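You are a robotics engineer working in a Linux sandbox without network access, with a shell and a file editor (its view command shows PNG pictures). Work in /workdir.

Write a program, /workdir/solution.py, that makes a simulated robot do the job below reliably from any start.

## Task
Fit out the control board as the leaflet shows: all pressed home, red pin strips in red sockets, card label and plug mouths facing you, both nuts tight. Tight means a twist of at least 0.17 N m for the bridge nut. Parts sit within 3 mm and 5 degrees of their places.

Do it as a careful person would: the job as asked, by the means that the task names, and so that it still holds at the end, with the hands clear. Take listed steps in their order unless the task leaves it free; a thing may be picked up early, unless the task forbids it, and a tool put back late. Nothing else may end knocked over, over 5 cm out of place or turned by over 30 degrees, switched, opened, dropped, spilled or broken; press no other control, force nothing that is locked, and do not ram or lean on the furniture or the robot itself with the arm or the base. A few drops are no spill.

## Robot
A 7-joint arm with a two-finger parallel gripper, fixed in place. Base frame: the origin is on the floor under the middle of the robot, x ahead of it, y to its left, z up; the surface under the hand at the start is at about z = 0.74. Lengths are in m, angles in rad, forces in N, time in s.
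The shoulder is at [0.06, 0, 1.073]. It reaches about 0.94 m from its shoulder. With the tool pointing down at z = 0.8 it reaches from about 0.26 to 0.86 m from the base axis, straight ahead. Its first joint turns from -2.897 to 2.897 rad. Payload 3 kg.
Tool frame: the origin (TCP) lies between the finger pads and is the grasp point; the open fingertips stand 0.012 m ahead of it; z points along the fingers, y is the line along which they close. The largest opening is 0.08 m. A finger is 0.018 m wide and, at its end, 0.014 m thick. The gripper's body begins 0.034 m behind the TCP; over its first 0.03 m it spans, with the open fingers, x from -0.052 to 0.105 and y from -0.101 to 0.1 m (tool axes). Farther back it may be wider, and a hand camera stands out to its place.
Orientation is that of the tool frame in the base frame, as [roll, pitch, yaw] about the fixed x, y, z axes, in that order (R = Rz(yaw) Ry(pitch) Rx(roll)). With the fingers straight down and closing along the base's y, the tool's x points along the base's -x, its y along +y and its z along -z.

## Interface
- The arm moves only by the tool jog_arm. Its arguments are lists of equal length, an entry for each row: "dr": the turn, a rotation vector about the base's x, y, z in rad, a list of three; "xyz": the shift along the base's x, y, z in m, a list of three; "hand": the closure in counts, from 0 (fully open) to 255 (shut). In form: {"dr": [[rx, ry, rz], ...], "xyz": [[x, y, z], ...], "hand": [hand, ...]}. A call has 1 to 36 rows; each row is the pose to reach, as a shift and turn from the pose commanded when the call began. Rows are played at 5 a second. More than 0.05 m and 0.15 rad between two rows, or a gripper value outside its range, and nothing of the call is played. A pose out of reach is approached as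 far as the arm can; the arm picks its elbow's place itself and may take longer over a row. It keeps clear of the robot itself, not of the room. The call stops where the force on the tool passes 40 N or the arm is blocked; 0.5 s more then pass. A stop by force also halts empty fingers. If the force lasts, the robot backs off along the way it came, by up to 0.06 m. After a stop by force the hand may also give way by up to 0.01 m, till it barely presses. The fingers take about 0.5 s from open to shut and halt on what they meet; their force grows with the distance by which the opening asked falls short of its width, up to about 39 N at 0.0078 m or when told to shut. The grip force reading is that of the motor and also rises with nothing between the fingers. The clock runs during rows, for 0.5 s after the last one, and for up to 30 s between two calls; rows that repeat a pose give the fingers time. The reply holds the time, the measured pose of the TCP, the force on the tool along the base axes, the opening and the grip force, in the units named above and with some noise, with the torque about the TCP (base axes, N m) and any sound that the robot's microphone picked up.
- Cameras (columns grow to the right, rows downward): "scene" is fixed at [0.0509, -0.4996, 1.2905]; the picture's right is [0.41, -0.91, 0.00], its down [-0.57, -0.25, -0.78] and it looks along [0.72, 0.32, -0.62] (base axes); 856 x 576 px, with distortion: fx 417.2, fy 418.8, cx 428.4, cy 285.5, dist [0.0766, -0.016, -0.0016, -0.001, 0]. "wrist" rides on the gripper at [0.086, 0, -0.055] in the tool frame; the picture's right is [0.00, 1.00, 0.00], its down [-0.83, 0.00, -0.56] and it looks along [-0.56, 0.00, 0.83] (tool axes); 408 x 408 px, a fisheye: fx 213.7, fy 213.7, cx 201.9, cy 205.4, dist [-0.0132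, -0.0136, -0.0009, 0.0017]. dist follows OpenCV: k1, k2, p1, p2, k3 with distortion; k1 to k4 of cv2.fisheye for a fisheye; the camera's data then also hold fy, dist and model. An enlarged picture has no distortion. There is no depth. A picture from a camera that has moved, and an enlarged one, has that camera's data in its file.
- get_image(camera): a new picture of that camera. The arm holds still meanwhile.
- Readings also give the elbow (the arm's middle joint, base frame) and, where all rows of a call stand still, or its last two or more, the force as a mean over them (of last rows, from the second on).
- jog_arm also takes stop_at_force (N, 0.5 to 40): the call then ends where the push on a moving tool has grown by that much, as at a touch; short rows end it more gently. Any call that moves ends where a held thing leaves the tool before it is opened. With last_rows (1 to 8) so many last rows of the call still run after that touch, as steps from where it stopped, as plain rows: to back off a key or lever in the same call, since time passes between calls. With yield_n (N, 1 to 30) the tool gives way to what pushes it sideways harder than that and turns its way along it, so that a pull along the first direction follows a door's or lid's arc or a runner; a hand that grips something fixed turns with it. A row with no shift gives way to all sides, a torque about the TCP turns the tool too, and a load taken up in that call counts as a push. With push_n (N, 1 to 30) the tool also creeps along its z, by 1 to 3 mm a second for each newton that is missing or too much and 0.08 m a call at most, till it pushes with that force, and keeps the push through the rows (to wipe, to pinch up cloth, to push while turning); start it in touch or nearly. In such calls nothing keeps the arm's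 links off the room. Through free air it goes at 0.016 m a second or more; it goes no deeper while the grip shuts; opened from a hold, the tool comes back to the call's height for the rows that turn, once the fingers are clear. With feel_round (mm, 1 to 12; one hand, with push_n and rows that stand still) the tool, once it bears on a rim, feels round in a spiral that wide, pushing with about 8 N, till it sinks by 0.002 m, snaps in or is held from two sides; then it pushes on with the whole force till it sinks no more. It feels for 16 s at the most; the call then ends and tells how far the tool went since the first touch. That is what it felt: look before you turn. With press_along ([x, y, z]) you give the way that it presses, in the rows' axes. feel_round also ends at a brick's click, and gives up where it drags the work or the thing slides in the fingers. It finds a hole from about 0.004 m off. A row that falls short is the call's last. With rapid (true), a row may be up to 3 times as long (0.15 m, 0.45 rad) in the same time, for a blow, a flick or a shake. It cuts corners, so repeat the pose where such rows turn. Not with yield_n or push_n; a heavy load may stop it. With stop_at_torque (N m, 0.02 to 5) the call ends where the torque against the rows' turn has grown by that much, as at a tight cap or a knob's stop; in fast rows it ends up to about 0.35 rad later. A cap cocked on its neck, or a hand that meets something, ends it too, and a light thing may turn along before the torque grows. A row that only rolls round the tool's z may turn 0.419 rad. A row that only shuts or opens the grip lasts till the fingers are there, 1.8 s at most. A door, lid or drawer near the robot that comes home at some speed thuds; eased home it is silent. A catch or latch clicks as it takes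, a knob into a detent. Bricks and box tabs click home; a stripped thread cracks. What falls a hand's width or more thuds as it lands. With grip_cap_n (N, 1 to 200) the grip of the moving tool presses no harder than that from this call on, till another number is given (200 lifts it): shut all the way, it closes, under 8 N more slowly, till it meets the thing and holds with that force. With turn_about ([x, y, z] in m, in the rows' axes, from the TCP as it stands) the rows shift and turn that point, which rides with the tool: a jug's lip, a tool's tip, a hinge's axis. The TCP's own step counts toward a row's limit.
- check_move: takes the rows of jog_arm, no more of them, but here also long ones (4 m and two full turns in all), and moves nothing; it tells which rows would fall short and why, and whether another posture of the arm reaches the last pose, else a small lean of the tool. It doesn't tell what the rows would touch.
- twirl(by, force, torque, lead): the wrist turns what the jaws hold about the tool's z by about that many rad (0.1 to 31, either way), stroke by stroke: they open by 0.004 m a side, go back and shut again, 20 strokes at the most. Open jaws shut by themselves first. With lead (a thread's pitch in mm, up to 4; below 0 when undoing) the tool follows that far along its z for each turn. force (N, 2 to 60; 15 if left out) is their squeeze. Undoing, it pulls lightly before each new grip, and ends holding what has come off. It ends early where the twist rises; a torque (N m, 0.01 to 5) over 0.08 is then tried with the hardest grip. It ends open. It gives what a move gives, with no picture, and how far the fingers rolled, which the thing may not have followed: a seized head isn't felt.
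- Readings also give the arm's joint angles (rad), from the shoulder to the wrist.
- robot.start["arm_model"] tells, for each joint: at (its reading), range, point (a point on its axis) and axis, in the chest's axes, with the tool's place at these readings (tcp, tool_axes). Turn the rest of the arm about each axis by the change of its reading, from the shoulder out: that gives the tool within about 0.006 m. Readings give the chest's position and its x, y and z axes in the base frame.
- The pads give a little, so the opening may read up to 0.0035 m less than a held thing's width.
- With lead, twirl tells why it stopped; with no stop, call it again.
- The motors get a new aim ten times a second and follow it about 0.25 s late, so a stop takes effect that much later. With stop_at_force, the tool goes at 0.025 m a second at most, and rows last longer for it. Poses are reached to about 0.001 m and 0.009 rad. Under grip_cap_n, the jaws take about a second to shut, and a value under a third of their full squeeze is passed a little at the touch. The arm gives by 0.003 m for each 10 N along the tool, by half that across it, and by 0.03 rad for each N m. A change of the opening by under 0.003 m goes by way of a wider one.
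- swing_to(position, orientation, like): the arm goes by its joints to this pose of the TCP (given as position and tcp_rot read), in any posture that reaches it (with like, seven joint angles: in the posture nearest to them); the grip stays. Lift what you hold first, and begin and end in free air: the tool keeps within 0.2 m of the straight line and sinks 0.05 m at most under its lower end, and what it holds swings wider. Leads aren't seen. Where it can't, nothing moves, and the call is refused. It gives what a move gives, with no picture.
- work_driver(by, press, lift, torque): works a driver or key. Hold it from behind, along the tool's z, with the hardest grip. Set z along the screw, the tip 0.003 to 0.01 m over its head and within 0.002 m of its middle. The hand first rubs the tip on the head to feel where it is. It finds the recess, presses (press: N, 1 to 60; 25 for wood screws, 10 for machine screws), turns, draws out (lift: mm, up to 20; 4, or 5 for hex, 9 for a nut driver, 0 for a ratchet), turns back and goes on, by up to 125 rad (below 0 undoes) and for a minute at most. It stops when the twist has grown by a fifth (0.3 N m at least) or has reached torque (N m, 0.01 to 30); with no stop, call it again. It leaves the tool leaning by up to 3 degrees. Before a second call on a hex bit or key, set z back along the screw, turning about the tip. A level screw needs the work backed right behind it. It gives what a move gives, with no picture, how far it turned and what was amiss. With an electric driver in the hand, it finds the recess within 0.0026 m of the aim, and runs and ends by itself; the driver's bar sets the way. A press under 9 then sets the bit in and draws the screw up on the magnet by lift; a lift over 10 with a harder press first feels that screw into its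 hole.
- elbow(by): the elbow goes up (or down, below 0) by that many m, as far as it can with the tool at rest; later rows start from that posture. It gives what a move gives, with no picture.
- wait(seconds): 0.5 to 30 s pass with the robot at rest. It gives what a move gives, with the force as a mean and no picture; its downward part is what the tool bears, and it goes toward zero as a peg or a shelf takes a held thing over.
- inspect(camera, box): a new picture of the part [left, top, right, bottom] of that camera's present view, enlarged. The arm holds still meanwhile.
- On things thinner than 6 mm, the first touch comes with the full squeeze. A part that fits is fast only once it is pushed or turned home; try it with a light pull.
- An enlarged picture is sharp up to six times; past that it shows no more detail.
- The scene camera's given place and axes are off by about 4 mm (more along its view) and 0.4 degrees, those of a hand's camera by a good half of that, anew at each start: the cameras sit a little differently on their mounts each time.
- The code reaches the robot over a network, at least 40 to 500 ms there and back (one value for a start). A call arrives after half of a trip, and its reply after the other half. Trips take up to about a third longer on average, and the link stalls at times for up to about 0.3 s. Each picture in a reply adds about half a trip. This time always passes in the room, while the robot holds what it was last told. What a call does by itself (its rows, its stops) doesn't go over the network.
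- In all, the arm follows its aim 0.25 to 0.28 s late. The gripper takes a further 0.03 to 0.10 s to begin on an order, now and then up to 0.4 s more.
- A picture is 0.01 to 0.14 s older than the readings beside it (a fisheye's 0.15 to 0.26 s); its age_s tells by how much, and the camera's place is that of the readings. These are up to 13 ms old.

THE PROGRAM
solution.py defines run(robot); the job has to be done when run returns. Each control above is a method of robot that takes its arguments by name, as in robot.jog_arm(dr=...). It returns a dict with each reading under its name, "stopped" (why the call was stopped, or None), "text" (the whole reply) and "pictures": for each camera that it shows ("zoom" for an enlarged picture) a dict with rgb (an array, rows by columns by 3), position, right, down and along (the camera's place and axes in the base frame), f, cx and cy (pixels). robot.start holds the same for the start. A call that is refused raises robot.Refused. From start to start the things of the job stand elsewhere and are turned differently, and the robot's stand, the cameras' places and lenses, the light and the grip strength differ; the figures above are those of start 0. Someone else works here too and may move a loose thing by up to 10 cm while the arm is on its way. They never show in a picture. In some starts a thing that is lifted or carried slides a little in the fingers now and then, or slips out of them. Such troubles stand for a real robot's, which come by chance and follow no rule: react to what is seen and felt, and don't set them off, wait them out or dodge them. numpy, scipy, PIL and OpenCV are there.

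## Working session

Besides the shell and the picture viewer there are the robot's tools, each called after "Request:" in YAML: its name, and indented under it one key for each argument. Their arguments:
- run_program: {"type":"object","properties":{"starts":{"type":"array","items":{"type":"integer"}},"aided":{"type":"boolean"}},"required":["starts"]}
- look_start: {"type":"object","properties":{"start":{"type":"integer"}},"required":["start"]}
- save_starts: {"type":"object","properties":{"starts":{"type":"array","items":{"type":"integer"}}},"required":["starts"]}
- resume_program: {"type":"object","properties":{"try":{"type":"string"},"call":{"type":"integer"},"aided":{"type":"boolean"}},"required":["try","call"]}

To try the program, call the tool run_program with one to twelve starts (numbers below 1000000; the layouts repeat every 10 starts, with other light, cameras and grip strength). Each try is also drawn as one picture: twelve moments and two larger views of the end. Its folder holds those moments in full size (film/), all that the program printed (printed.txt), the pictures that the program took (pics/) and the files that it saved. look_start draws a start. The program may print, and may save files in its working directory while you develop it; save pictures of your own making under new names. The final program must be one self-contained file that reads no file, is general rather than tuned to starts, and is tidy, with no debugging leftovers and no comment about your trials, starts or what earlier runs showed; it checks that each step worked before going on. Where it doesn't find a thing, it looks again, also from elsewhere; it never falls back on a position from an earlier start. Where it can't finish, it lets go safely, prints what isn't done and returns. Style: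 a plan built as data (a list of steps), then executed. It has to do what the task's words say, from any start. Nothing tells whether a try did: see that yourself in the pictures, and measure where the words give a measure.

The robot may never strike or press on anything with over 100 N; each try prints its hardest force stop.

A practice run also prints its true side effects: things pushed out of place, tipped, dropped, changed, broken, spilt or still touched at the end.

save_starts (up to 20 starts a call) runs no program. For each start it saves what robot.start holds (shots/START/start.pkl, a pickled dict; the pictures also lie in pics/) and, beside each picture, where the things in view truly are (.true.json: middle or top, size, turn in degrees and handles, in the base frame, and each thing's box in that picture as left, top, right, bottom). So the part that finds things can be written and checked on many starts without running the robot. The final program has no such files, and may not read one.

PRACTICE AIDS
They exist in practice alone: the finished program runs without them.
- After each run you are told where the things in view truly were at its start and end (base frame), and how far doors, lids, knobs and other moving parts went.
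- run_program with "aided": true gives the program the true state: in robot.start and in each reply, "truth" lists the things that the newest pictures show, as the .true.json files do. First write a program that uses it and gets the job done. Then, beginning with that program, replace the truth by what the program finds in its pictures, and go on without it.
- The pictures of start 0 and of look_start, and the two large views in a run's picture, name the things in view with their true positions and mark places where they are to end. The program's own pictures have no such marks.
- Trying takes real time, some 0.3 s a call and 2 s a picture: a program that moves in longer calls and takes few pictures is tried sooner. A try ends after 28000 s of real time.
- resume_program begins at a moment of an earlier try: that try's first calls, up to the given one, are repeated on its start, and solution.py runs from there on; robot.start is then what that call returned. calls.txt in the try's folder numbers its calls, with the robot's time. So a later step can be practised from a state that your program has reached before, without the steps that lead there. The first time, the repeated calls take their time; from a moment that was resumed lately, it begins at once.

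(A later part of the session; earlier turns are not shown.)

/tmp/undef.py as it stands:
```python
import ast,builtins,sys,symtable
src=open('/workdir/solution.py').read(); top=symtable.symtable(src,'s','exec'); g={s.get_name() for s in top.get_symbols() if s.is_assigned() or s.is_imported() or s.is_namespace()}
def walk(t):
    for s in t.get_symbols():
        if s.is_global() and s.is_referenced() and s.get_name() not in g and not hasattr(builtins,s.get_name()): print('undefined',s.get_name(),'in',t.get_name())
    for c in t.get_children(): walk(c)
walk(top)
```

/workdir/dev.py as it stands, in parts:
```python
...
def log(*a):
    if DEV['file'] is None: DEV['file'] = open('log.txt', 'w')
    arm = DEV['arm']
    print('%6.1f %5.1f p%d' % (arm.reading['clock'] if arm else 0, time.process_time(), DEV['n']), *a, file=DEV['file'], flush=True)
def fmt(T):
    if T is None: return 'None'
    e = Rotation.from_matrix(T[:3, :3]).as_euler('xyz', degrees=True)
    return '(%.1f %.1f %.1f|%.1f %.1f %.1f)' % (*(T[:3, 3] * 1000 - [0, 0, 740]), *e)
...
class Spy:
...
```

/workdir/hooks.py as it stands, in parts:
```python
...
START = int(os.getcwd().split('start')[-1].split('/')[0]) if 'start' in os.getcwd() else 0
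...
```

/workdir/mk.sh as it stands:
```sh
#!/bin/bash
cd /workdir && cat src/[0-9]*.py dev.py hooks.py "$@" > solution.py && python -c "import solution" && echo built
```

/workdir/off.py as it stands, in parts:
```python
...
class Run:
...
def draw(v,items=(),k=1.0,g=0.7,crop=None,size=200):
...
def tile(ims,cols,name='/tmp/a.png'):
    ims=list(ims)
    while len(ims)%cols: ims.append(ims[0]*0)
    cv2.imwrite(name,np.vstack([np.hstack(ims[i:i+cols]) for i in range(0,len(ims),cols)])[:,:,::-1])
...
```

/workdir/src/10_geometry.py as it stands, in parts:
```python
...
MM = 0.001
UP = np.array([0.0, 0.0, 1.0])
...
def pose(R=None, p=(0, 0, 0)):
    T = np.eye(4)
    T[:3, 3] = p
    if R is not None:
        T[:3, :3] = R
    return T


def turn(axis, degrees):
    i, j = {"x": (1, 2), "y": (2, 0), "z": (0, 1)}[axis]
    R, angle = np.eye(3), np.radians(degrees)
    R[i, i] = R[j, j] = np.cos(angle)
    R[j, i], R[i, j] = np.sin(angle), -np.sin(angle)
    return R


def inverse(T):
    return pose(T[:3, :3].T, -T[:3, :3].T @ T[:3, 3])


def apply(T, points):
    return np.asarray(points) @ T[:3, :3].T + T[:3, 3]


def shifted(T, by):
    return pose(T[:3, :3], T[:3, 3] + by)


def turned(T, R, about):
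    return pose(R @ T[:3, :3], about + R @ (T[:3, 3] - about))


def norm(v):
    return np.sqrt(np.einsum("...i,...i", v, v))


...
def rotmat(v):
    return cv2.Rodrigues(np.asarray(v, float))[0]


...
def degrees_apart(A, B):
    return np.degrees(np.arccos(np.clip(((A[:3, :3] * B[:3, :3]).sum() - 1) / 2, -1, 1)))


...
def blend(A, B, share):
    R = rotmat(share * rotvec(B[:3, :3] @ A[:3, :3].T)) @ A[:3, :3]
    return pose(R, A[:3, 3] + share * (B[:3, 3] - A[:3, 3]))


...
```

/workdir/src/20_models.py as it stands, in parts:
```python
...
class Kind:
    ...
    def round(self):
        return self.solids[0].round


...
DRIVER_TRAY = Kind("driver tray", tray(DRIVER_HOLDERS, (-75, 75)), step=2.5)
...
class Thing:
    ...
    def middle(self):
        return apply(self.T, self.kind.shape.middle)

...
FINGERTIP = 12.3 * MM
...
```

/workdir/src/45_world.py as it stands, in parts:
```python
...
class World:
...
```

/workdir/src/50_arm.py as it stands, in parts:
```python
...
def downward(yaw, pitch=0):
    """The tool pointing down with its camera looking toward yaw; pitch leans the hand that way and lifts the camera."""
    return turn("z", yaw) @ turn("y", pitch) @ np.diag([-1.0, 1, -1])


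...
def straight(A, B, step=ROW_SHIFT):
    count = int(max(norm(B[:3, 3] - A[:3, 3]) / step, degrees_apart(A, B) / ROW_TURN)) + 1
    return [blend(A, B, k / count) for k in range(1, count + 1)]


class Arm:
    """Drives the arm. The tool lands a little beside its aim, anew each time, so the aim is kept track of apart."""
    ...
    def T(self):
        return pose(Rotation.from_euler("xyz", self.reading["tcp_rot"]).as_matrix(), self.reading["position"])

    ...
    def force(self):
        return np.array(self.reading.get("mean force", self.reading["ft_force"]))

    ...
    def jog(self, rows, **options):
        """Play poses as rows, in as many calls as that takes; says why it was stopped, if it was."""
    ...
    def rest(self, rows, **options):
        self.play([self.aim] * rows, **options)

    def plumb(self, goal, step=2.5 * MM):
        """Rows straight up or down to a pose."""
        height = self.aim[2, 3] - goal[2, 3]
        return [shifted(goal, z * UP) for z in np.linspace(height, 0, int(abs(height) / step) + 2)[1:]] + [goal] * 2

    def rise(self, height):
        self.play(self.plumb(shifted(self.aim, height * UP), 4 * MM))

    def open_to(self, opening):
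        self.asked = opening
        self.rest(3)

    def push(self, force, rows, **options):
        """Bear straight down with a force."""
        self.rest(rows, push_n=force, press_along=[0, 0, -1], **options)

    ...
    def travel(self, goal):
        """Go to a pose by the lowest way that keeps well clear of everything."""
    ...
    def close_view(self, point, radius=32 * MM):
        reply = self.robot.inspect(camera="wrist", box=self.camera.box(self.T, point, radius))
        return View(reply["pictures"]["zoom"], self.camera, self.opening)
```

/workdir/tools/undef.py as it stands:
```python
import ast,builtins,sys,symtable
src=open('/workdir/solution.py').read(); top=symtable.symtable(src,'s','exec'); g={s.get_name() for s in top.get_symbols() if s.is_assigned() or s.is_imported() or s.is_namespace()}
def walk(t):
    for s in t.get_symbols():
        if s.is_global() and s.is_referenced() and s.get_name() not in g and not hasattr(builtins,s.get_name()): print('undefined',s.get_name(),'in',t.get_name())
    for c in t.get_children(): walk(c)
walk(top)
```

```bash
cd /workdir; for d in runs/02[3-6]_start* runs/027_start{13,23,33}; do echo "## $d"; grep -v swing $d/log.txt | cut -c18-110 | head -16; done | head -230; cat > /tmp/g3.py <<'E'
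exec(open('/workdir/off.py').read())
r=Run('020_start3'); W=r.world
t=min(W.loose,key=lambda t:norm(t.middle[:2]-[.737,.301])); tr=W.fixtures[DRIVER_TRAY]
L=inverse(tr.T)@t.T; print(fmt(t.T),fmt(tr.T),np.round(L[:3,3]*1000,1),Rotation.from_matrix(L[:3,:3]).as_euler('xyz',degrees=True))
ims=[draw(v,[],crop=(t.middle,.028),size=460) for v in t.views]+[draw(v,[(t.kind.shape,t.T),(tr.kind.shape,tr.T)],crop=(t.middle,.028),size=460) for v in t.views]
tile(ims,len(t.views))
E
python /tmp/g3.py
```

```text
## runs/023_start3
## runs/024_start13
losed z 0.3 w -0.38 [-0.1  0.3] m(tool) [0.06 0.02 0.03] o 11.3
lifted z 10.4 w 2.33 [-0.2  0.1] m(tool) [ 0.12 -0.    0.05] o 11.3
alf z 0.6 w -2.23 [ 0. -0.] m(tool) [ 0.06  0.04 -0.2 ] o 11.3
xis 2 10 z 0.6 w -0.92 [ 0.2 -0.6] m(tool) [ 0.04  0.02 -0.18] o 11.3
lifted z 9.3 w 1.93 [ 0.5 -0.3] m(tool) [ 0.15  0.02 -0.1 ] o 11.3
alf z 1.0 w 0.28 [0.4 0.1] m(tool) [ 0.07 -0.02  0.14] o 11.3
xis 2 -10 z 0.8 w 0.64 [-0.2  0.7] m(tool) [0.04 0.   0.1 ] o 11.3
lifted z 10.1 w 2.22 [-0.2  0.1] m(tool) [ 0.15 -0.01  0.07] o 11.3
alf z 0.7 w -2.22 [-0.3 -0.2] m(tool) [ 0.04  0.03 -0.14] o 11.3
xis 2 20 z 0.7 w -0.95 [-0.4  0.1] m(tool) [ 0.    0.05 -0.12] o 11.3
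lifted z 9.3 w 2.02 [ 0.1 -0.1] m(tool) [ 0.12  0.06 -0.03] o 11.3
alf z 0.7 w 0.00 [0.1 0.1] m(tool) [0.13 0.   0.09] o 11.3
xis 2 -20 z 0.7 w -2.42 [-1.4  2. ] m(tool) [-0.1   0.01  0.47] o 11.4
lifted z 7.9 w 1.97 [-0.1  3. ] m(tool) [ 0.02 -0.06  0.46] o 11.4
## runs/024_start23
losed z 0.0 w -0.41 [0.1 0.2] m(tool) [ 0.04 -0.05 -0.01] o 11.6
lifted z 9.8 w 1.92 [-0.4  0.1] m(tool) [ 0.17 -0.02  0.02] o 11.6
alf z 0.8 w 2.00 [-0.   0.3] m(tool) [ 0.02 -0.05  0.05] o 11.6
xis 2 -10 z 0.5 w 1.19 [-0.   0.4] m(tool) [ 0.02 -0.04  0.06] o 11.6
lifted z 10.3 w 1.87 [-0.3  0.4] m(tool) [ 0.16 -0.09  0.03] o 11.6
alf z 0.6 w -0.24 [ 0.4 -0.1] m(tool) [ 0.   -0.03 -0.2 ] o 11.6
xis 2 10 z 0.6 w -0.15 [-0.2 -0.1] m(tool) [-0.01 -0.01 -0.21] o 11.6
lifted z 10.2 w 1.75 [ 0.  -0.2] m(tool) [ 0.12  0.03 -0.09] o 11.6
alf z 1.0 w -0.47 [0.1 0.5] m(tool) [ 0.09 -0.04  0.09] o 11.5
xis 2 -20 z 1.0 w -2.19 [-0.9  2.1] m(tool) [-0.07 -0.05  0.43] o 11.5
lifted z 8.9 w 1.70 [-0.2  2.7] m(tool) [ 0.01 -0.13  0.42] o 11.5
alf z 1.0 w -3.11 [-0.5  0.2] m(tool) [ 0.02 -0.01 -0.27] o 11.4
xis 2 20 z 0.9 w -2.43 [ 0.9 -0.1] m(tool) [ 0.09 -0.04 -0.27] o 11.4
lifted z 9.6 w 2.03 [-0.3  0. ] m(tool) [ 0.13  0.02 -0.05] o 11.4
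## runs/024_start3
losed z -0.6 w -0.25 [-0.7  0.3] m(tool) [ 0.09 -0.02  0.04] o 11.6
lifted z 10.1 w 2.44 [0.  0.3] m(tool) [ 0.18 -0.04  0.07] o 11.6
haken z 8.5 w 2.53 [ 0.3 -0.2] m(tool) [ 0.2  -0.08 -0.04] o 11.6
haken z 7.5 w 2.53 [-0.3 -0. ] m(tool) [ 0.14 -0.03 -0.02] o 11.6
haken z 6.6 w 2.35 [ 0.1 -0.1] m(tool) [ 0.1  -0.05 -0.06] o 11.6
## runs/024_start33
losed z 0.6 w -0.44 [-0.2  0.8] m(tool) [0.03 0.   0.06] o 11.3
lifted z 9.4 w 2.08 [0.1 0.3] m(tool) [ 0.19 -0.01  0.05] o 11.3
alf z 0.8 w 1.52 [0.  0.2] m(tool) [ 0.04 -0.03  0.04] o 11.3
xis 1 10 z 0.1 w 1.40 [ 0.2 -0.1] m(tool) [ 0.07 -0.03  0.01] o 11.3
lifted z 9.7 w 2.07 [0.  0.4] m(tool) [ 0.22 -0.02  0.05] o 11.3
alf z 1.3 w -2.81 [-0.4 -0.1] m(tool) [0.1  0.02 0.05] o 11.3
xis 1 -10 z 1.4 w -5.77 [-1.9 -0.9] m(tool) [0.08 0.08 0.01] o 11.3
lifted z 8.2 w 1.78 [-0.2  0.3] m(tool) [0.13 0.06 0.01] o 11.3
alf z -0.3 w -1.39 [-0.5 -0.2] m(tool) [ 0.09 -0.01  0.  ] o 11.3
xis 1 20 z -0.9 w -2.48 [2.1 1.1] m(tool) [ 0.06 -0.13  0.  ] o 11.3
lifted z 7.6 w 1.87 [ 0.1 -0. ] m(tool) [ 0.14 -0.01  0.01] o 11.3
alf z 5.0 w 1.48 [-0.  -0.1] m(tool) [ 0.11  0.02 -0.05] o 11.3
xis 1 -20 z 3.4 w 1.00 [0.2 0.2] m(tool) [0.03 0.03 0.06] o 11.2
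lifted z 11.5 w 1.33 [-0.2 -0.1] m(tool) [ 0.05  0.02 -0.01] o 11.2
## runs/024_start43
losed z -0.7 w -0.54 [0.6 0.1] m(tool) [ 0.02 -0.07  0.04] o 11.5
lifted z 9.5 w 2.43 [-0.2  0.7] m(tool) [ 0.15 -0.13  0.08] o 11.5
alf z 0.2 w 0.96 [ 0.2 -0.2] m(tool) [-0.24  0.   -0.01] o 11.5
xis 0 10 z 0.2 w -0.08 [-0.3  0.6] m(tool) [-0.44  0.    0.08] o 11.6
lifted z 9.7 w 0.75 [0.2 0.1] m(tool) [-0.25 -0.04  0.05] o 11.6
alf z 3.0 w -7.50 [-0.9  1. ] m(tool) [ 0.08  0.   -0.06] o 11.5
xis 0 -10 z 3.3 w -9.53 [-1.6  0.6] m(tool) [ 0.1   0.04 -0.08] o 11.5
lifted z 6.8 w 1.83 [-0.  -0.1] m(tool) [0.03 0.02 0.02] o 11.5
alf z 3.1 w -11.74 [-0.  -0.6] m(tool) [0.11 0.1  0.  ] o 11.5
xis 0 20 z 1.2 w -12.02 [1.8 0.4] m(tool) [0.14 0.04 0.  ] o 11.5
lifted z 2.3 w 0.11 [0.2 0.2] m(tool) [-0.01 -0.04 -0.03] o 11.5
ND free
## runs/025_start13
losed z 0.2 w 0.30 [0.2 0.8] m(tool) [ 0.03 -0.01  0.03] o 11.4
lifted z 10.7 w 2.45 [-0.1  0.3] m(tool) [ 0.22 -0.06  0.08] o 11.4
oll -12  z 1.4 w -2.32 [-0.7 -0.2] m(tool) [ 0.37 -0.02  0.04] o 11.8
lifted z 10.1 w 2.01 [-0.1 -0.1] m(tool) [ 0.08 -0.02  0.  ] o 11.2
oll 12  z 0.6 w -0.83 [0.  0.4] m(tool) [-0.28  0.01 -0.03] o 11.6
lifted z 9.4 w 2.58 [-0.2  0.1] m(tool) [ 0.19 -0.03  0.05] o 11.2
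oll -12  z 1.0 w -4.48 [-1.6  0.8] m(tool) [0.4  0.03 0.  ] o 12.3
lifted z 8.9 w 2.03 [-0.2  0.2] m(tool) [ 0.15 -0.05  0.05] o 11.3
oll 12  z 0.2 w -0.66 [-0.7 -0.5] m(tool) [-0.33  0.02 -0.05] o 11.8
lifted z 9.2 w 2.28 [-0. -0.] m(tool) [ 0.17 -0.06 -0.01] o 11.0
roll -12  z 1.0 w -3.02 [-0.6  1.5] m(tool) [ 0.4  -0.02  0.07] o 12.2
 lifted z 8.8 w 2.35 [-0.1 -0.2] m(tool) [0.1  0.01 0.  ] o 11.0
roll 12  z 0.2 w -2.64 [-0.9 -0.4] m(tool) [-0.32  0.03 -0.07] o 12.0
 lifted z 9.1 w 2.69 [-0.3 -0.1] m(tool) [ 0.14 -0.03  0.02] o 11.2
roll -12  z 0.7 w -5.69 [-1.9  1.1] m(tool) [0.4  0.02 0.06] o 12.3
 lifted z 8.7 w 2.34 [-0.  0.] m(tool) [ 0.09 -0.02  0.  ] o 11.0
## runs/025_start23
losed z -0.4 w -0.30 [-0.  -0.1] m(tool) [-0.01 -0.04 -0.01] o 11.7
lifted z 9.8 w 2.17 [-0.2  0.4] m(tool) [ 0.16 -0.03  0.01] o 11.7
oll 20  z 0.4 w -1.82 [ 0.6 -0.1] m(tool) [-0.22 -0.03 -0.07] o 13.8
lifted z 9.8 w 2.32 [0.3 0.1] m(tool) [ 0.16 -0.08 -0.01] o 11.5
oll -20  z 1.8 w -7.10 [-1.8  2. ] m(tool) [0.32 0.03 0.03] o 13.6
lifted z 9.0 w 1.96 [-0.3 -0.1] m(tool) [0.03 0.02 0.01] o 11.5
oll 20  z 0.5 w -4.37 [ 0.6 -1.1] m(tool) [-0.28 -0.01 -0.07] o 13.3
lifted z 9.2 w 2.12 [-0.2 -0.2] m(tool) [ 0.17 -0.05 -0.03] o 11.3
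oll -20  z 1.8 w -6.60 [-1.5  1.9] m(tool) [0.31 0.   0.  ] o 13.5
lifted z 9.3 w 1.45 [-0.4 -0.1] m(tool) [ 0.01 -0.06 -0.04] o 11.4
roll 20  z 0.8 w -4.65 [-1.3 -0.5] m(tool) [-0.34  0.04 -0.06] o 13.1
 lifted z 8.9 w 2.16 [-0.   0.2] m(tool) [ 0.12 -0.03 -0.01] o 11.6
roll -20  z 1.9 w -5.44 [-1.6  1. ] m(tool) [ 0.28 -0.03  0.02] o 13.5
 lifted z 9.3 w 1.63 [-0.3  0. ] m(tool) [-0.01 -0.03 -0.01] o 11.3
roll 20  z 0.9 w -4.72 [-0.4 -0.7] m(tool) [-0.34  0.04 -0.11] o 13.4
 lifted z 9.5 w 1.99 [-0.2  0.1] m(tool) [ 0.18 -0.08  0.  ] o 11.1
## runs/025_start3
losed z -0.9 w -0.03 [0.2 0.4] m(tool) [ 0.07 -0.04  0.02] o 11.6
lifted z 9.5 w 2.66 [-0.2  0.4] m(tool) [ 0.14 -0.05  0.03] o 11.6
oll 12  z 0.1 w 0.10 [0.2 0.4] m(tool) [-0.47 -0.03  0.09] o 11.7
lifted z 9.5 w 2.55 [-0.2  0. ] m(tool) [ 0.16 -0.03  0.02] o 11.5
oll -12  z 2.2 w -4.10 [ 0.2 -0.6] m(tool) [ 0.31 -0.01  0.06] o 11.6
lifted z 9.5 w 1.71 [-0.1  0.2] m(tool) [ 0.05 -0.07 -0.04] o 11.6
oll 12  z 0.6 w -3.04 [-0.1 -0.9] m(tool) [-0.09  0.02 -0.03] o 11.5
lifted z 9.6 w 1.38 [ 0.3 -0.1] m(tool) [ 0.   -0.06 -0.03] o 11.5
oll -12  z 4.0 w -5.43 [-0.8  1. ] m(tool) [ 0.04 -0.02  0.02] o 11.5
lifted z 9.3 w 1.86 [-0.1  0.4] m(tool) [ 0.   -0.06 -0.03] o 11.5
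roll 12  z 1.7 w -2.75 [-0.4 -0.3] m(tool) [-0.01 -0.01 -0.03] o 11.5
 lifted z 10.2 w 0.20 [-0.2 -0.3] m(tool) [ 0.01  0.01 -0.07] o 11.5
END free
## runs/025_start33
losed z 0.5 w -0.49 [0.1 0.4] m(tool) [ 0.06 -0.    0.05] o 11.3
lifted z 9.0 w 2.07 [-0.1  0.3] m(tool) [ 0.2  -0.02  0.06] o 11.3
oll -20  z 2.1 w -4.41 [-1.1  0.7] m(tool) [0.32 0.03 0.08] o 13.5
lifted z 9.9 w 1.49 [0.3 0.3] m(tool) [ 0.16 -0.01  0.06] o 11.3
oll 20  z 0.3 w -3.95 [ 0.6 -0.4] m(tool) [-0.27  0.06 -0.01] o 13.0
lifted z 9.9 w 1.59 [-0.2  0.1] m(tool) [ 0.21 -0.    0.03] o 11.1
oll -20  z 1.8 w -7.80 [-1.8  1.4] m(tool) [0.39 0.08 0.04] o 13.2
lifted z 9.2 w 1.20 [-0.   0.3] m(tool) [0.07 0.03 0.  ] o 11.1
oll 20  z 0.9 w -4.56 [-0.4 -0.3] m(tool) [-0.29  0.03  0.06] o 12.8
lifted z 9.1 w 2.09 [-0.1  0.2] m(tool) [0.2  0.03 0.03] o 11.5
roll -20  z 1.9 w -5.40 [-1.   0.3] m(tool) [0.38 0.05 0.07] o 13.5
 lifted z 9.3 w 1.27 [0.1 0. ] m(tool) [ 0.07 -0.01  0.01] o 10.9
roll 20  z 1.0 w -4.88 [0.1 0. ] m(tool) [-0.4   0.02 -0.1 ] o 12.7
 lifted z 9.4 w 1.70 [-0.1  0.1] m(tool) [ 0.19  0.   -0.01] o 11.4
roll -20  z 2.0 w -5.88 [-1.1  1. ] m(tool) [0.39 0.05 0.09] o 13.3
 lifted z 9.5 w 1.44 [ 0.1 -0.2] m(tool) [ 0.07 -0.03 -0.01] o 11.1
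## runs/025_start43
losed z -0.4 w -0.52 [0.2 0.3] m(tool) [ 0.02 -0.06  0.07] o 11.5
lifted z 9.9 w 2.45 [-0.2  0.7] m(tool) [ 0.16 -0.08  0.08] o 11.4
oll 15  z -0.7 w -4.37 [-0.1  0.3] m(tool) [-0.53  0.02  0.16] o 11.8
lifted z 9.7 w 2.16 [-0.1  0.1] m(tool) [ 0.09 -0.03  0.  ] o 11.6
oll -15  z 3.6 w -11.24 [-2.1  0.4] m(tool) [0.23 0.05 0.16] o 11.5
lifted z 9.6 w 1.54 [-0.1 -0.2] m(tool) [ 0.   -0.03 -0.01] o 11.5
oll 15  z 1.6 w -8.56 [ 0.1 -1. ] m(tool) [-0.03  0.05 -0.1 ] o 10.9
lifted z 9.4 w 1.89 [-0.5 -0.1] m(tool) [-0.01 -0.01 -0.02] o 10.9
oll -15  z 5.0 w -13.37 [-4.2 -0.2] m(tool) [-0.01  0.1   0.06] o 10.9
lifted z 9.4 w 1.56 [-0.2  0. ] m(tool) [-0.01 -0.03 -0.03] o 10.9
roll 15  z 2.2 w -7.77 [0.9 0.7] m(tool) [0.03 0.01 0.1 ] o 10.9
 lifted z 10.4 w 1.26 [-0.7  0. ] m(tool) [-0.01 -0.02 -0.01] o 10.9
roll -15  z 5.5 w -13.38 [-3.6 -0.7] m(tool) [-0.    0.15  0.07] o 10.9
 lifted z 9.8 w 1.73 [ 0.2 -0.2] m(tool) [ 0.   -0.03 -0.05] o 10.9
roll 15  z 2.0 w -8.88 [-1.4 -0.5] m(tool) [0.02 0.08 0.12] o 10.9
 lifted z 10.2 w 1.71 [-0.5 -0.2] m(tool) [-0.01 -0.02 -0.02] o 10.9
## runs/026_start13
losed z 0.5 w 0.33 [0.7 0.5] m(tool) [ 0.01 -0.01  0.  ] o 11.4
lifted z 10.4 w 2.39 [0.1 0.4] m(tool) [ 0.2  -0.06  0.07] o 11.4
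egrip z -0.8 w -3.72 [ 0.3 -0.1] m(tool) [0.1  0.01 0.02] o 11.6
ound 0  z 8.7 w 2.24 [0. 0.] m(tool) [ 0.12 -0.03 -0.02] o 11.2
ound 1  z 8.2 w 1.77 [-0.2 -0.3] m(tool) [-0.01 -0.04  0.  ] o 11.2
ound 2  z 8.6 w 1.72 [ 0.2 -0. ] m(tool) [-0.03 -0.06 -0.01] o 11.2
ound 3  z 9.1 w 1.68 [0. 0.] m(tool) [-0.03 -0.04  0.04] o 10.7
ound 4  z 8.3 w 0.13 [ 0.1 -0.4] m(tool) [ 0.02 -0.03  0.04] o 10.8
ND free
## runs/026_start23
losed z 0.6 w -0.46 [0.2 0.4] m(tool) [ 0.01 -0.01  0.02] o 11.1
lifted z 9.4 w 2.14 [-0.3  0.4] m(tool) [ 0.14 -0.07  0.01] o 11.1
egrip z -0.9 w -3.03 [0.3 0.7] m(tool) [ 0.12 -0.03  0.03] o 11.9
ound 0  z 9.0 w 1.72 [0.1 0.3] m(tool) [ 0.04 -0.05 -0.01] o 11.3
ound 1  z 12.3 w 1.88 [-0.   0.3] m(tool) [ 0.03 -0.03 -0.06] o 10.9
ound 2  z 11.7 w 1.60 [0.  0.1] m(tool) [-0.06 -0.03 -0.05] o 10.9
ound 3  z 11.9 w 1.44 [-0.7 -0. ] m(tool) [-0.04 -0.02 -0.02] o 10.9
ound 4  z 11.6 w 1.28 [-0.1 -0.3] m(tool) [-0.03 -0.05 -0.05] o 10.9
ound 5  z 11.7 w 1.79 [-0.2 -0. ] m(tool) [-0.01 -0.02  0.  ] o 10.9
ound 6  z 11.9 w 1.59 [-0.6 -0.2] m(tool) [-0.01 -0.06 -0.07] o 10.9
ound 7  z 11.6 w 1.60 [-0.2  0. ] m(tool) [-0.02  0.01 -0.01] o 10.9
## runs/026_start3
losed z -1.2 w 0.09 [0.2 0.5] m(tool) [ 0.08 -0.02  0.04] o 11.5
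lifted z 9.8 w 2.69 [-0.4  0.2] m(tool) [ 0.14 -0.05  0.03] o 11.5
egrip z -0.9 w -3.27 [0.6 0.5] m(tool) [ 0.12 -0.07  0.02] o 11.7
ound 0  z 9.0 w 2.21 [-0.1 -0.4] m(tool) [ 0.1  -0.05 -0.04] o 11.6
ound 1  z 9.2 w 2.13 [-0.5  0. ] m(tool) [ 0.02 -0.02 -0.02] o 10.8
ound 2  z 9.9 w 2.22 [-0.5 -0.5] m(tool) [ 0.02 -0.02 -0.03] o 10.8
ound 3  z 9.2 w 1.85 [0.3 0.1] m(tool) [ 0.05 -0.05 -0.02] o 10.8
ound 4  z 9.5 w 1.84 [-0.4 -0.1] m(tool) [ 0.04 -0.03 -0.06] o 10.8
ound 5  z 8.4 w 1.94 [0.  0.2] m(tool) [-0.02 -0.01  0.01] o 10.7
ound 6  z 8.2 w 1.73 [-0.1 -0.2] m(tool) [ 0.02 -0.08 -0.06] o 10.7
ound 7  z 10.3 w 1.95 [-0.1 -0.3] m(tool) [-0.   -0.09 -0.04] o 10.7
## runs/026_start33
losed z 0.6 w -0.65 [-0.3  0.6] m(tool) [0.04 0.   0.06] o 11.3
lifted z 10.0 w 2.08 [-0.1  0.1] m(tool) [ 0.2  -0.    0.04] o 11.3
egrip z -1.1 w -3.77 [0.3 1. ] m(tool) [ 0.09 -0.03  0.06] o 11.5
ound 0  z 9.7 w 1.22 [0.2 0. ] m(tool) [ 0.06  0.02 -0.  ] o 11.2
ound 1  z 12.6 w 1.38 [-0.1 -0.3] m(tool) [ 0.04 -0.03 -0.01] o 11.3
ound 2  z 12.0 w 1.43 [-0.   0.3] m(tool) [ 0.07 -0.05  0.06] o 10.8
ound 3 stopped in row 13: the held thing left the tool; the commanded pose is now the measure
ND free
## runs/026_start43
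losed z -0.3 w -0.30 [0.3 0.6] m(tool) [ 0.06 -0.01  0.04] o 11.5
lifted z 9.6 w 2.08 [-0.  0.] m(tool) [ 0.17 -0.03  0.06] o 11.5
egrip z -1.0 w -3.94 [0.5 0.7] m(tool) [0.1  0.05 0.03] o 11.6
ound 0  z 9.4 w 1.67 [-0.2 -0. ] m(tool) [ 0.12  0.01 -0.02] o 11.5
ound 1  z 12.5 w 1.64 [-0.  -0.1] m(tool) [0.06 0.01 0.02] o 11.0
ound 2  z 11.9 w 1.92 [0.1 0. ] m(tool) [ 0.05  0.02 -0.06] o 11.0
ound 3  z 11.8 w 1.57 [ 0.2 -0.1] m(tool) [-0.04 -0.03  0.  ] o 10.6
ound 4 stopped in row 12: the held thing left the tool; the commanded pose is now the measure
ND free
## runs/027_start13
losed z 0.7 w 0.27 [0.8 0.4] m(tool) [ 0.   -0.01 -0.01] o 11.4
lifted z 12.2 w -1.45 [ 0.4 -0.3] m(tool) [-0.01 -0.01 -0.01] o 0.0
ND free
## runs/027_start23
losed z -0.2 w -0.66 [0.4 0.2] m(tool) [ 0.01 -0.01  0.02] o 11.5
lifted z 9.5 w 1.90 [-0.3  0.1] m(tool) [ 0.17 -0.02  0.03] o 11.4
ound 0 dz -0.9  z 8.0 w 2.42 [-0.2  0.3] m(tool) [ 0.11 -0.03  0.03] o 11.3
ound 1 dz -1.3  z 8.2 w 2.01 [-0.2  0.6] m(tool) [ 0.11 -0.02 -0.02] o 11.2
ound 2 dz -1.4  z 8.8 w 1.93 [-0.2  0.2] m(tool) [ 0.04 -0.04 -0.03] o 11.1
ound 3 dz -1.5  z 8.8 w 1.35 [-0.4  0.2] m(tool) [ 0.04 -0.05 -0.04] o 11.4
ound 4 dz -1.3  z 8.3 w 1.81 [-0.   0.3] m(tool) [ 0.04 -0.04 -0.05] o 11.4
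ound 5 dz -1.2  z 8.6 w 1.65 [ 0.2 -0.4] m(tool) [ 0.01 -0.03  0.  ] o 11.1
## runs/027_start33
losed z 0.5 w -1.57 [-0.1  0.8] m(tool) [ 0.06 -0.    0.06] o 11.3
lifted z 9.0 w 1.80 [-0.3  0.1] m(tool) [ 0.19 -0.02  0.04] o 11.3
ound 0 dz -1.0  z 11.2 w 1.85 [-0.   0.3] m(tool) [ 0.19 -0.02  0.03] o 11.4
 twist 30 3 stopped in row 4: the torque grew by the
 twist -30 4 stopped in row 4: the torque grew by the
ound 1 dz -1.3  z 14.4 w 1.96 [0.1 0.2] m(tool) [ 0.16 -0.01  0.08] o 11.2
 twist 30 3 stopped in row 3: the torque grew by the
 twist -30 7 stopped in row 5: the torque grew by the
ound 2 dz -1.4  z 14.4 w 2.00 [0.1 0.3] m(tool) [ 0.21 -0.03  0.07] o 11.7
 twist 30 3 stopped in row 4: the torque grew by the
 twist -30 30 None
ound 3 dz -1.2  z 15.3 w 2.07 [-0.3  0.1] m(tool) [ 0.17 -0.02  0.07] o 11.5
 twist 30 3 stopped in row 4: the torque grew by the
 twist -30 30 None
ound 4 dz -1.1  z 14.7 w 2.05 [-0.  -0.2] m(tool) [ 0.22 -0.01  0.04] o 11.5
 twist 30 4 stopped in row 4: the torque grew by the
(737.3 300.5 8.2|1.9 0.1 -131.8) (651.6 283.0 0.2|0.0 0.0 -89.9) [-17.2  85.7   8. ] [  1.85707844   0.14409395 -41.93825774]
```

View /tmp/a.png

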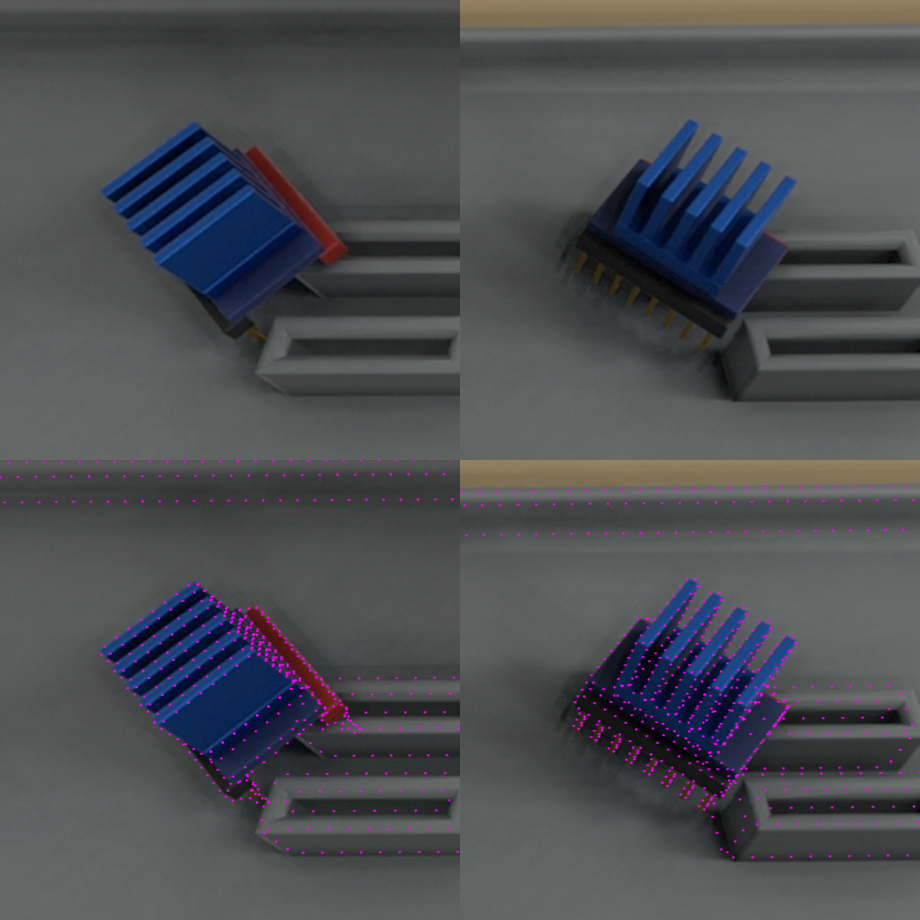

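```bash
cd /workdir; cat > t_jam.py <<'E'
def run(robot):
    V = START // 10 % 4
    robot = Spy(robot)
    arm = Arm(robot, World()); D = pose(turn('z', -131.8), (0.7373, 0.3005, 0.7482))
    def note(tag):
        r = arm.reading; ts = [t for t in r.get('truth', ()) if 'blue' in t['name'] and norm(np.array(t['centre'][:2]) - D[:2, 3]) < .04]
        tr = [t for t in r.get('truth', ()) if 'tray' in t['name'] and t['centre'][1] > 0]
        log(tag, 'z %.1f' % (arm.T[2, 3] * 1000 - 740), 'F', np.round(arm.force - f0, 1), 'm', np.round((np.array(r['moment']) - m0) @ arm.T[:3, :3], 2), 'o %.1f' % (arm.opening * 1000),
            *[(np.round(np.array(t['centre']) * 1000 - [0, 0, 740]).tolist(), t['yaw'], t['tilt']) for t in ts + tr])
    def grip_pose(yaw, pitch, x, z): return pose(downward(yaw, pitch), apply(D, [x * MM, 0, z * MM]))
    G = [grip_pose(48.2, 0, -10, 21), grip_pose(48.2, 0, 0, 21), grip_pose(-131.8, 52, 0, 17), grip_pose(-41.8, 0, 0, 21)][V]
    wide = (23, 23, 23, 28)[V] * MM
    arm.asked = wide
    arm.travel(shifted(G, 0.03 * UP)); arm.rest(5); f0 = arm.force; m0 = np.array(arm.reading['moment'])
    pic = lambda: arm.close_view(apply(D, [0, 0, .01]), 0.035)
    try:
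        for k in range(5):
            if V == 2:
                arm.jog(arm.plumb(G), stop_at_force=4); arm.open_to(0); note('closed')
                top = turned(G, rotmat(np.radians(6 + 0 * k) * G[:3, 1]), G[:3, 3]); s = np.sign(top[2, 0] - G[2, 0])
                rows = [turned(G, rotmat(s * np.radians(a) * G[:3, 1]), G[:3, 3]) for a in np.arange(1, 15 + 2 * k)]
                st = arm.jog(rows + rows[-1:] * 3, push_n=5, press_along=[0, 0, -1]); note('levered %.0f %s' % (np.degrees(np.arcsin(arm.T[2, 0])), st))
            else:
                arm.jog(arm.plumb(shifted(G, -16 * MM * UP)), stop_at_force=4); note('down'); arm.rise(1.5 * MM); arm.open_to(0); note('closed')
                arm.push(5, 5); B = arm.aim; tip = apply(B, [0, 0, FINGERTIP])
                for a in ((14, -14), (24, -24), (), (20, -20))[V]:
                    E = turned(B, rotmat(np.radians(a) * B[:3, 0]), tip); A = arm.aim
                    st = arm.jog([blend(A, E, s) for s in np.linspace(0, 1, int(degrees_apart(A, E) / 1.5) + 2)[1:]] + [E] * 3, push_n=5, press_along=[0, 0, -1]); note('rolled %d %s' % (a, st))
                    B = shifted(B, (arm.aim - E)[:3, 3]); tip = apply(B, [0, 0, FINGERTIP])
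                arm.jog(straight(arm.aim, B, 2 * MM))
            arm.jog(arm.plumb(shifted(arm.aim, 0.010 * UP)) + [shifted(arm.aim, 0.010 * UP)] * 3); pic(); note('LIFT %d' % k)
            if f0[2] - arm.force[2] < 0.7 and arm.opening > 3 * MM:
                arm.rise(0.01); arm.rest(4); pic(); note('LIFT more')
                if f0[2] - arm.force[2] < 0.7: print(V, 'free in round', k); break
            if arm.opening < 3 * MM: print(V, 'lost'); break
            arm.jog(arm.plumb(shifted(arm.aim, -0.010 * UP)), stop_at_force=2); arm.open_to(wide)
            arm.jog(straight(arm.aim, shifted(G, 4 * MM * UP), 3 * MM))
    except Trouble as t: log('END', t); print(V, t)
E
./mk.sh t_jam.py; python /tmp/undef.py
```

```text
built
```

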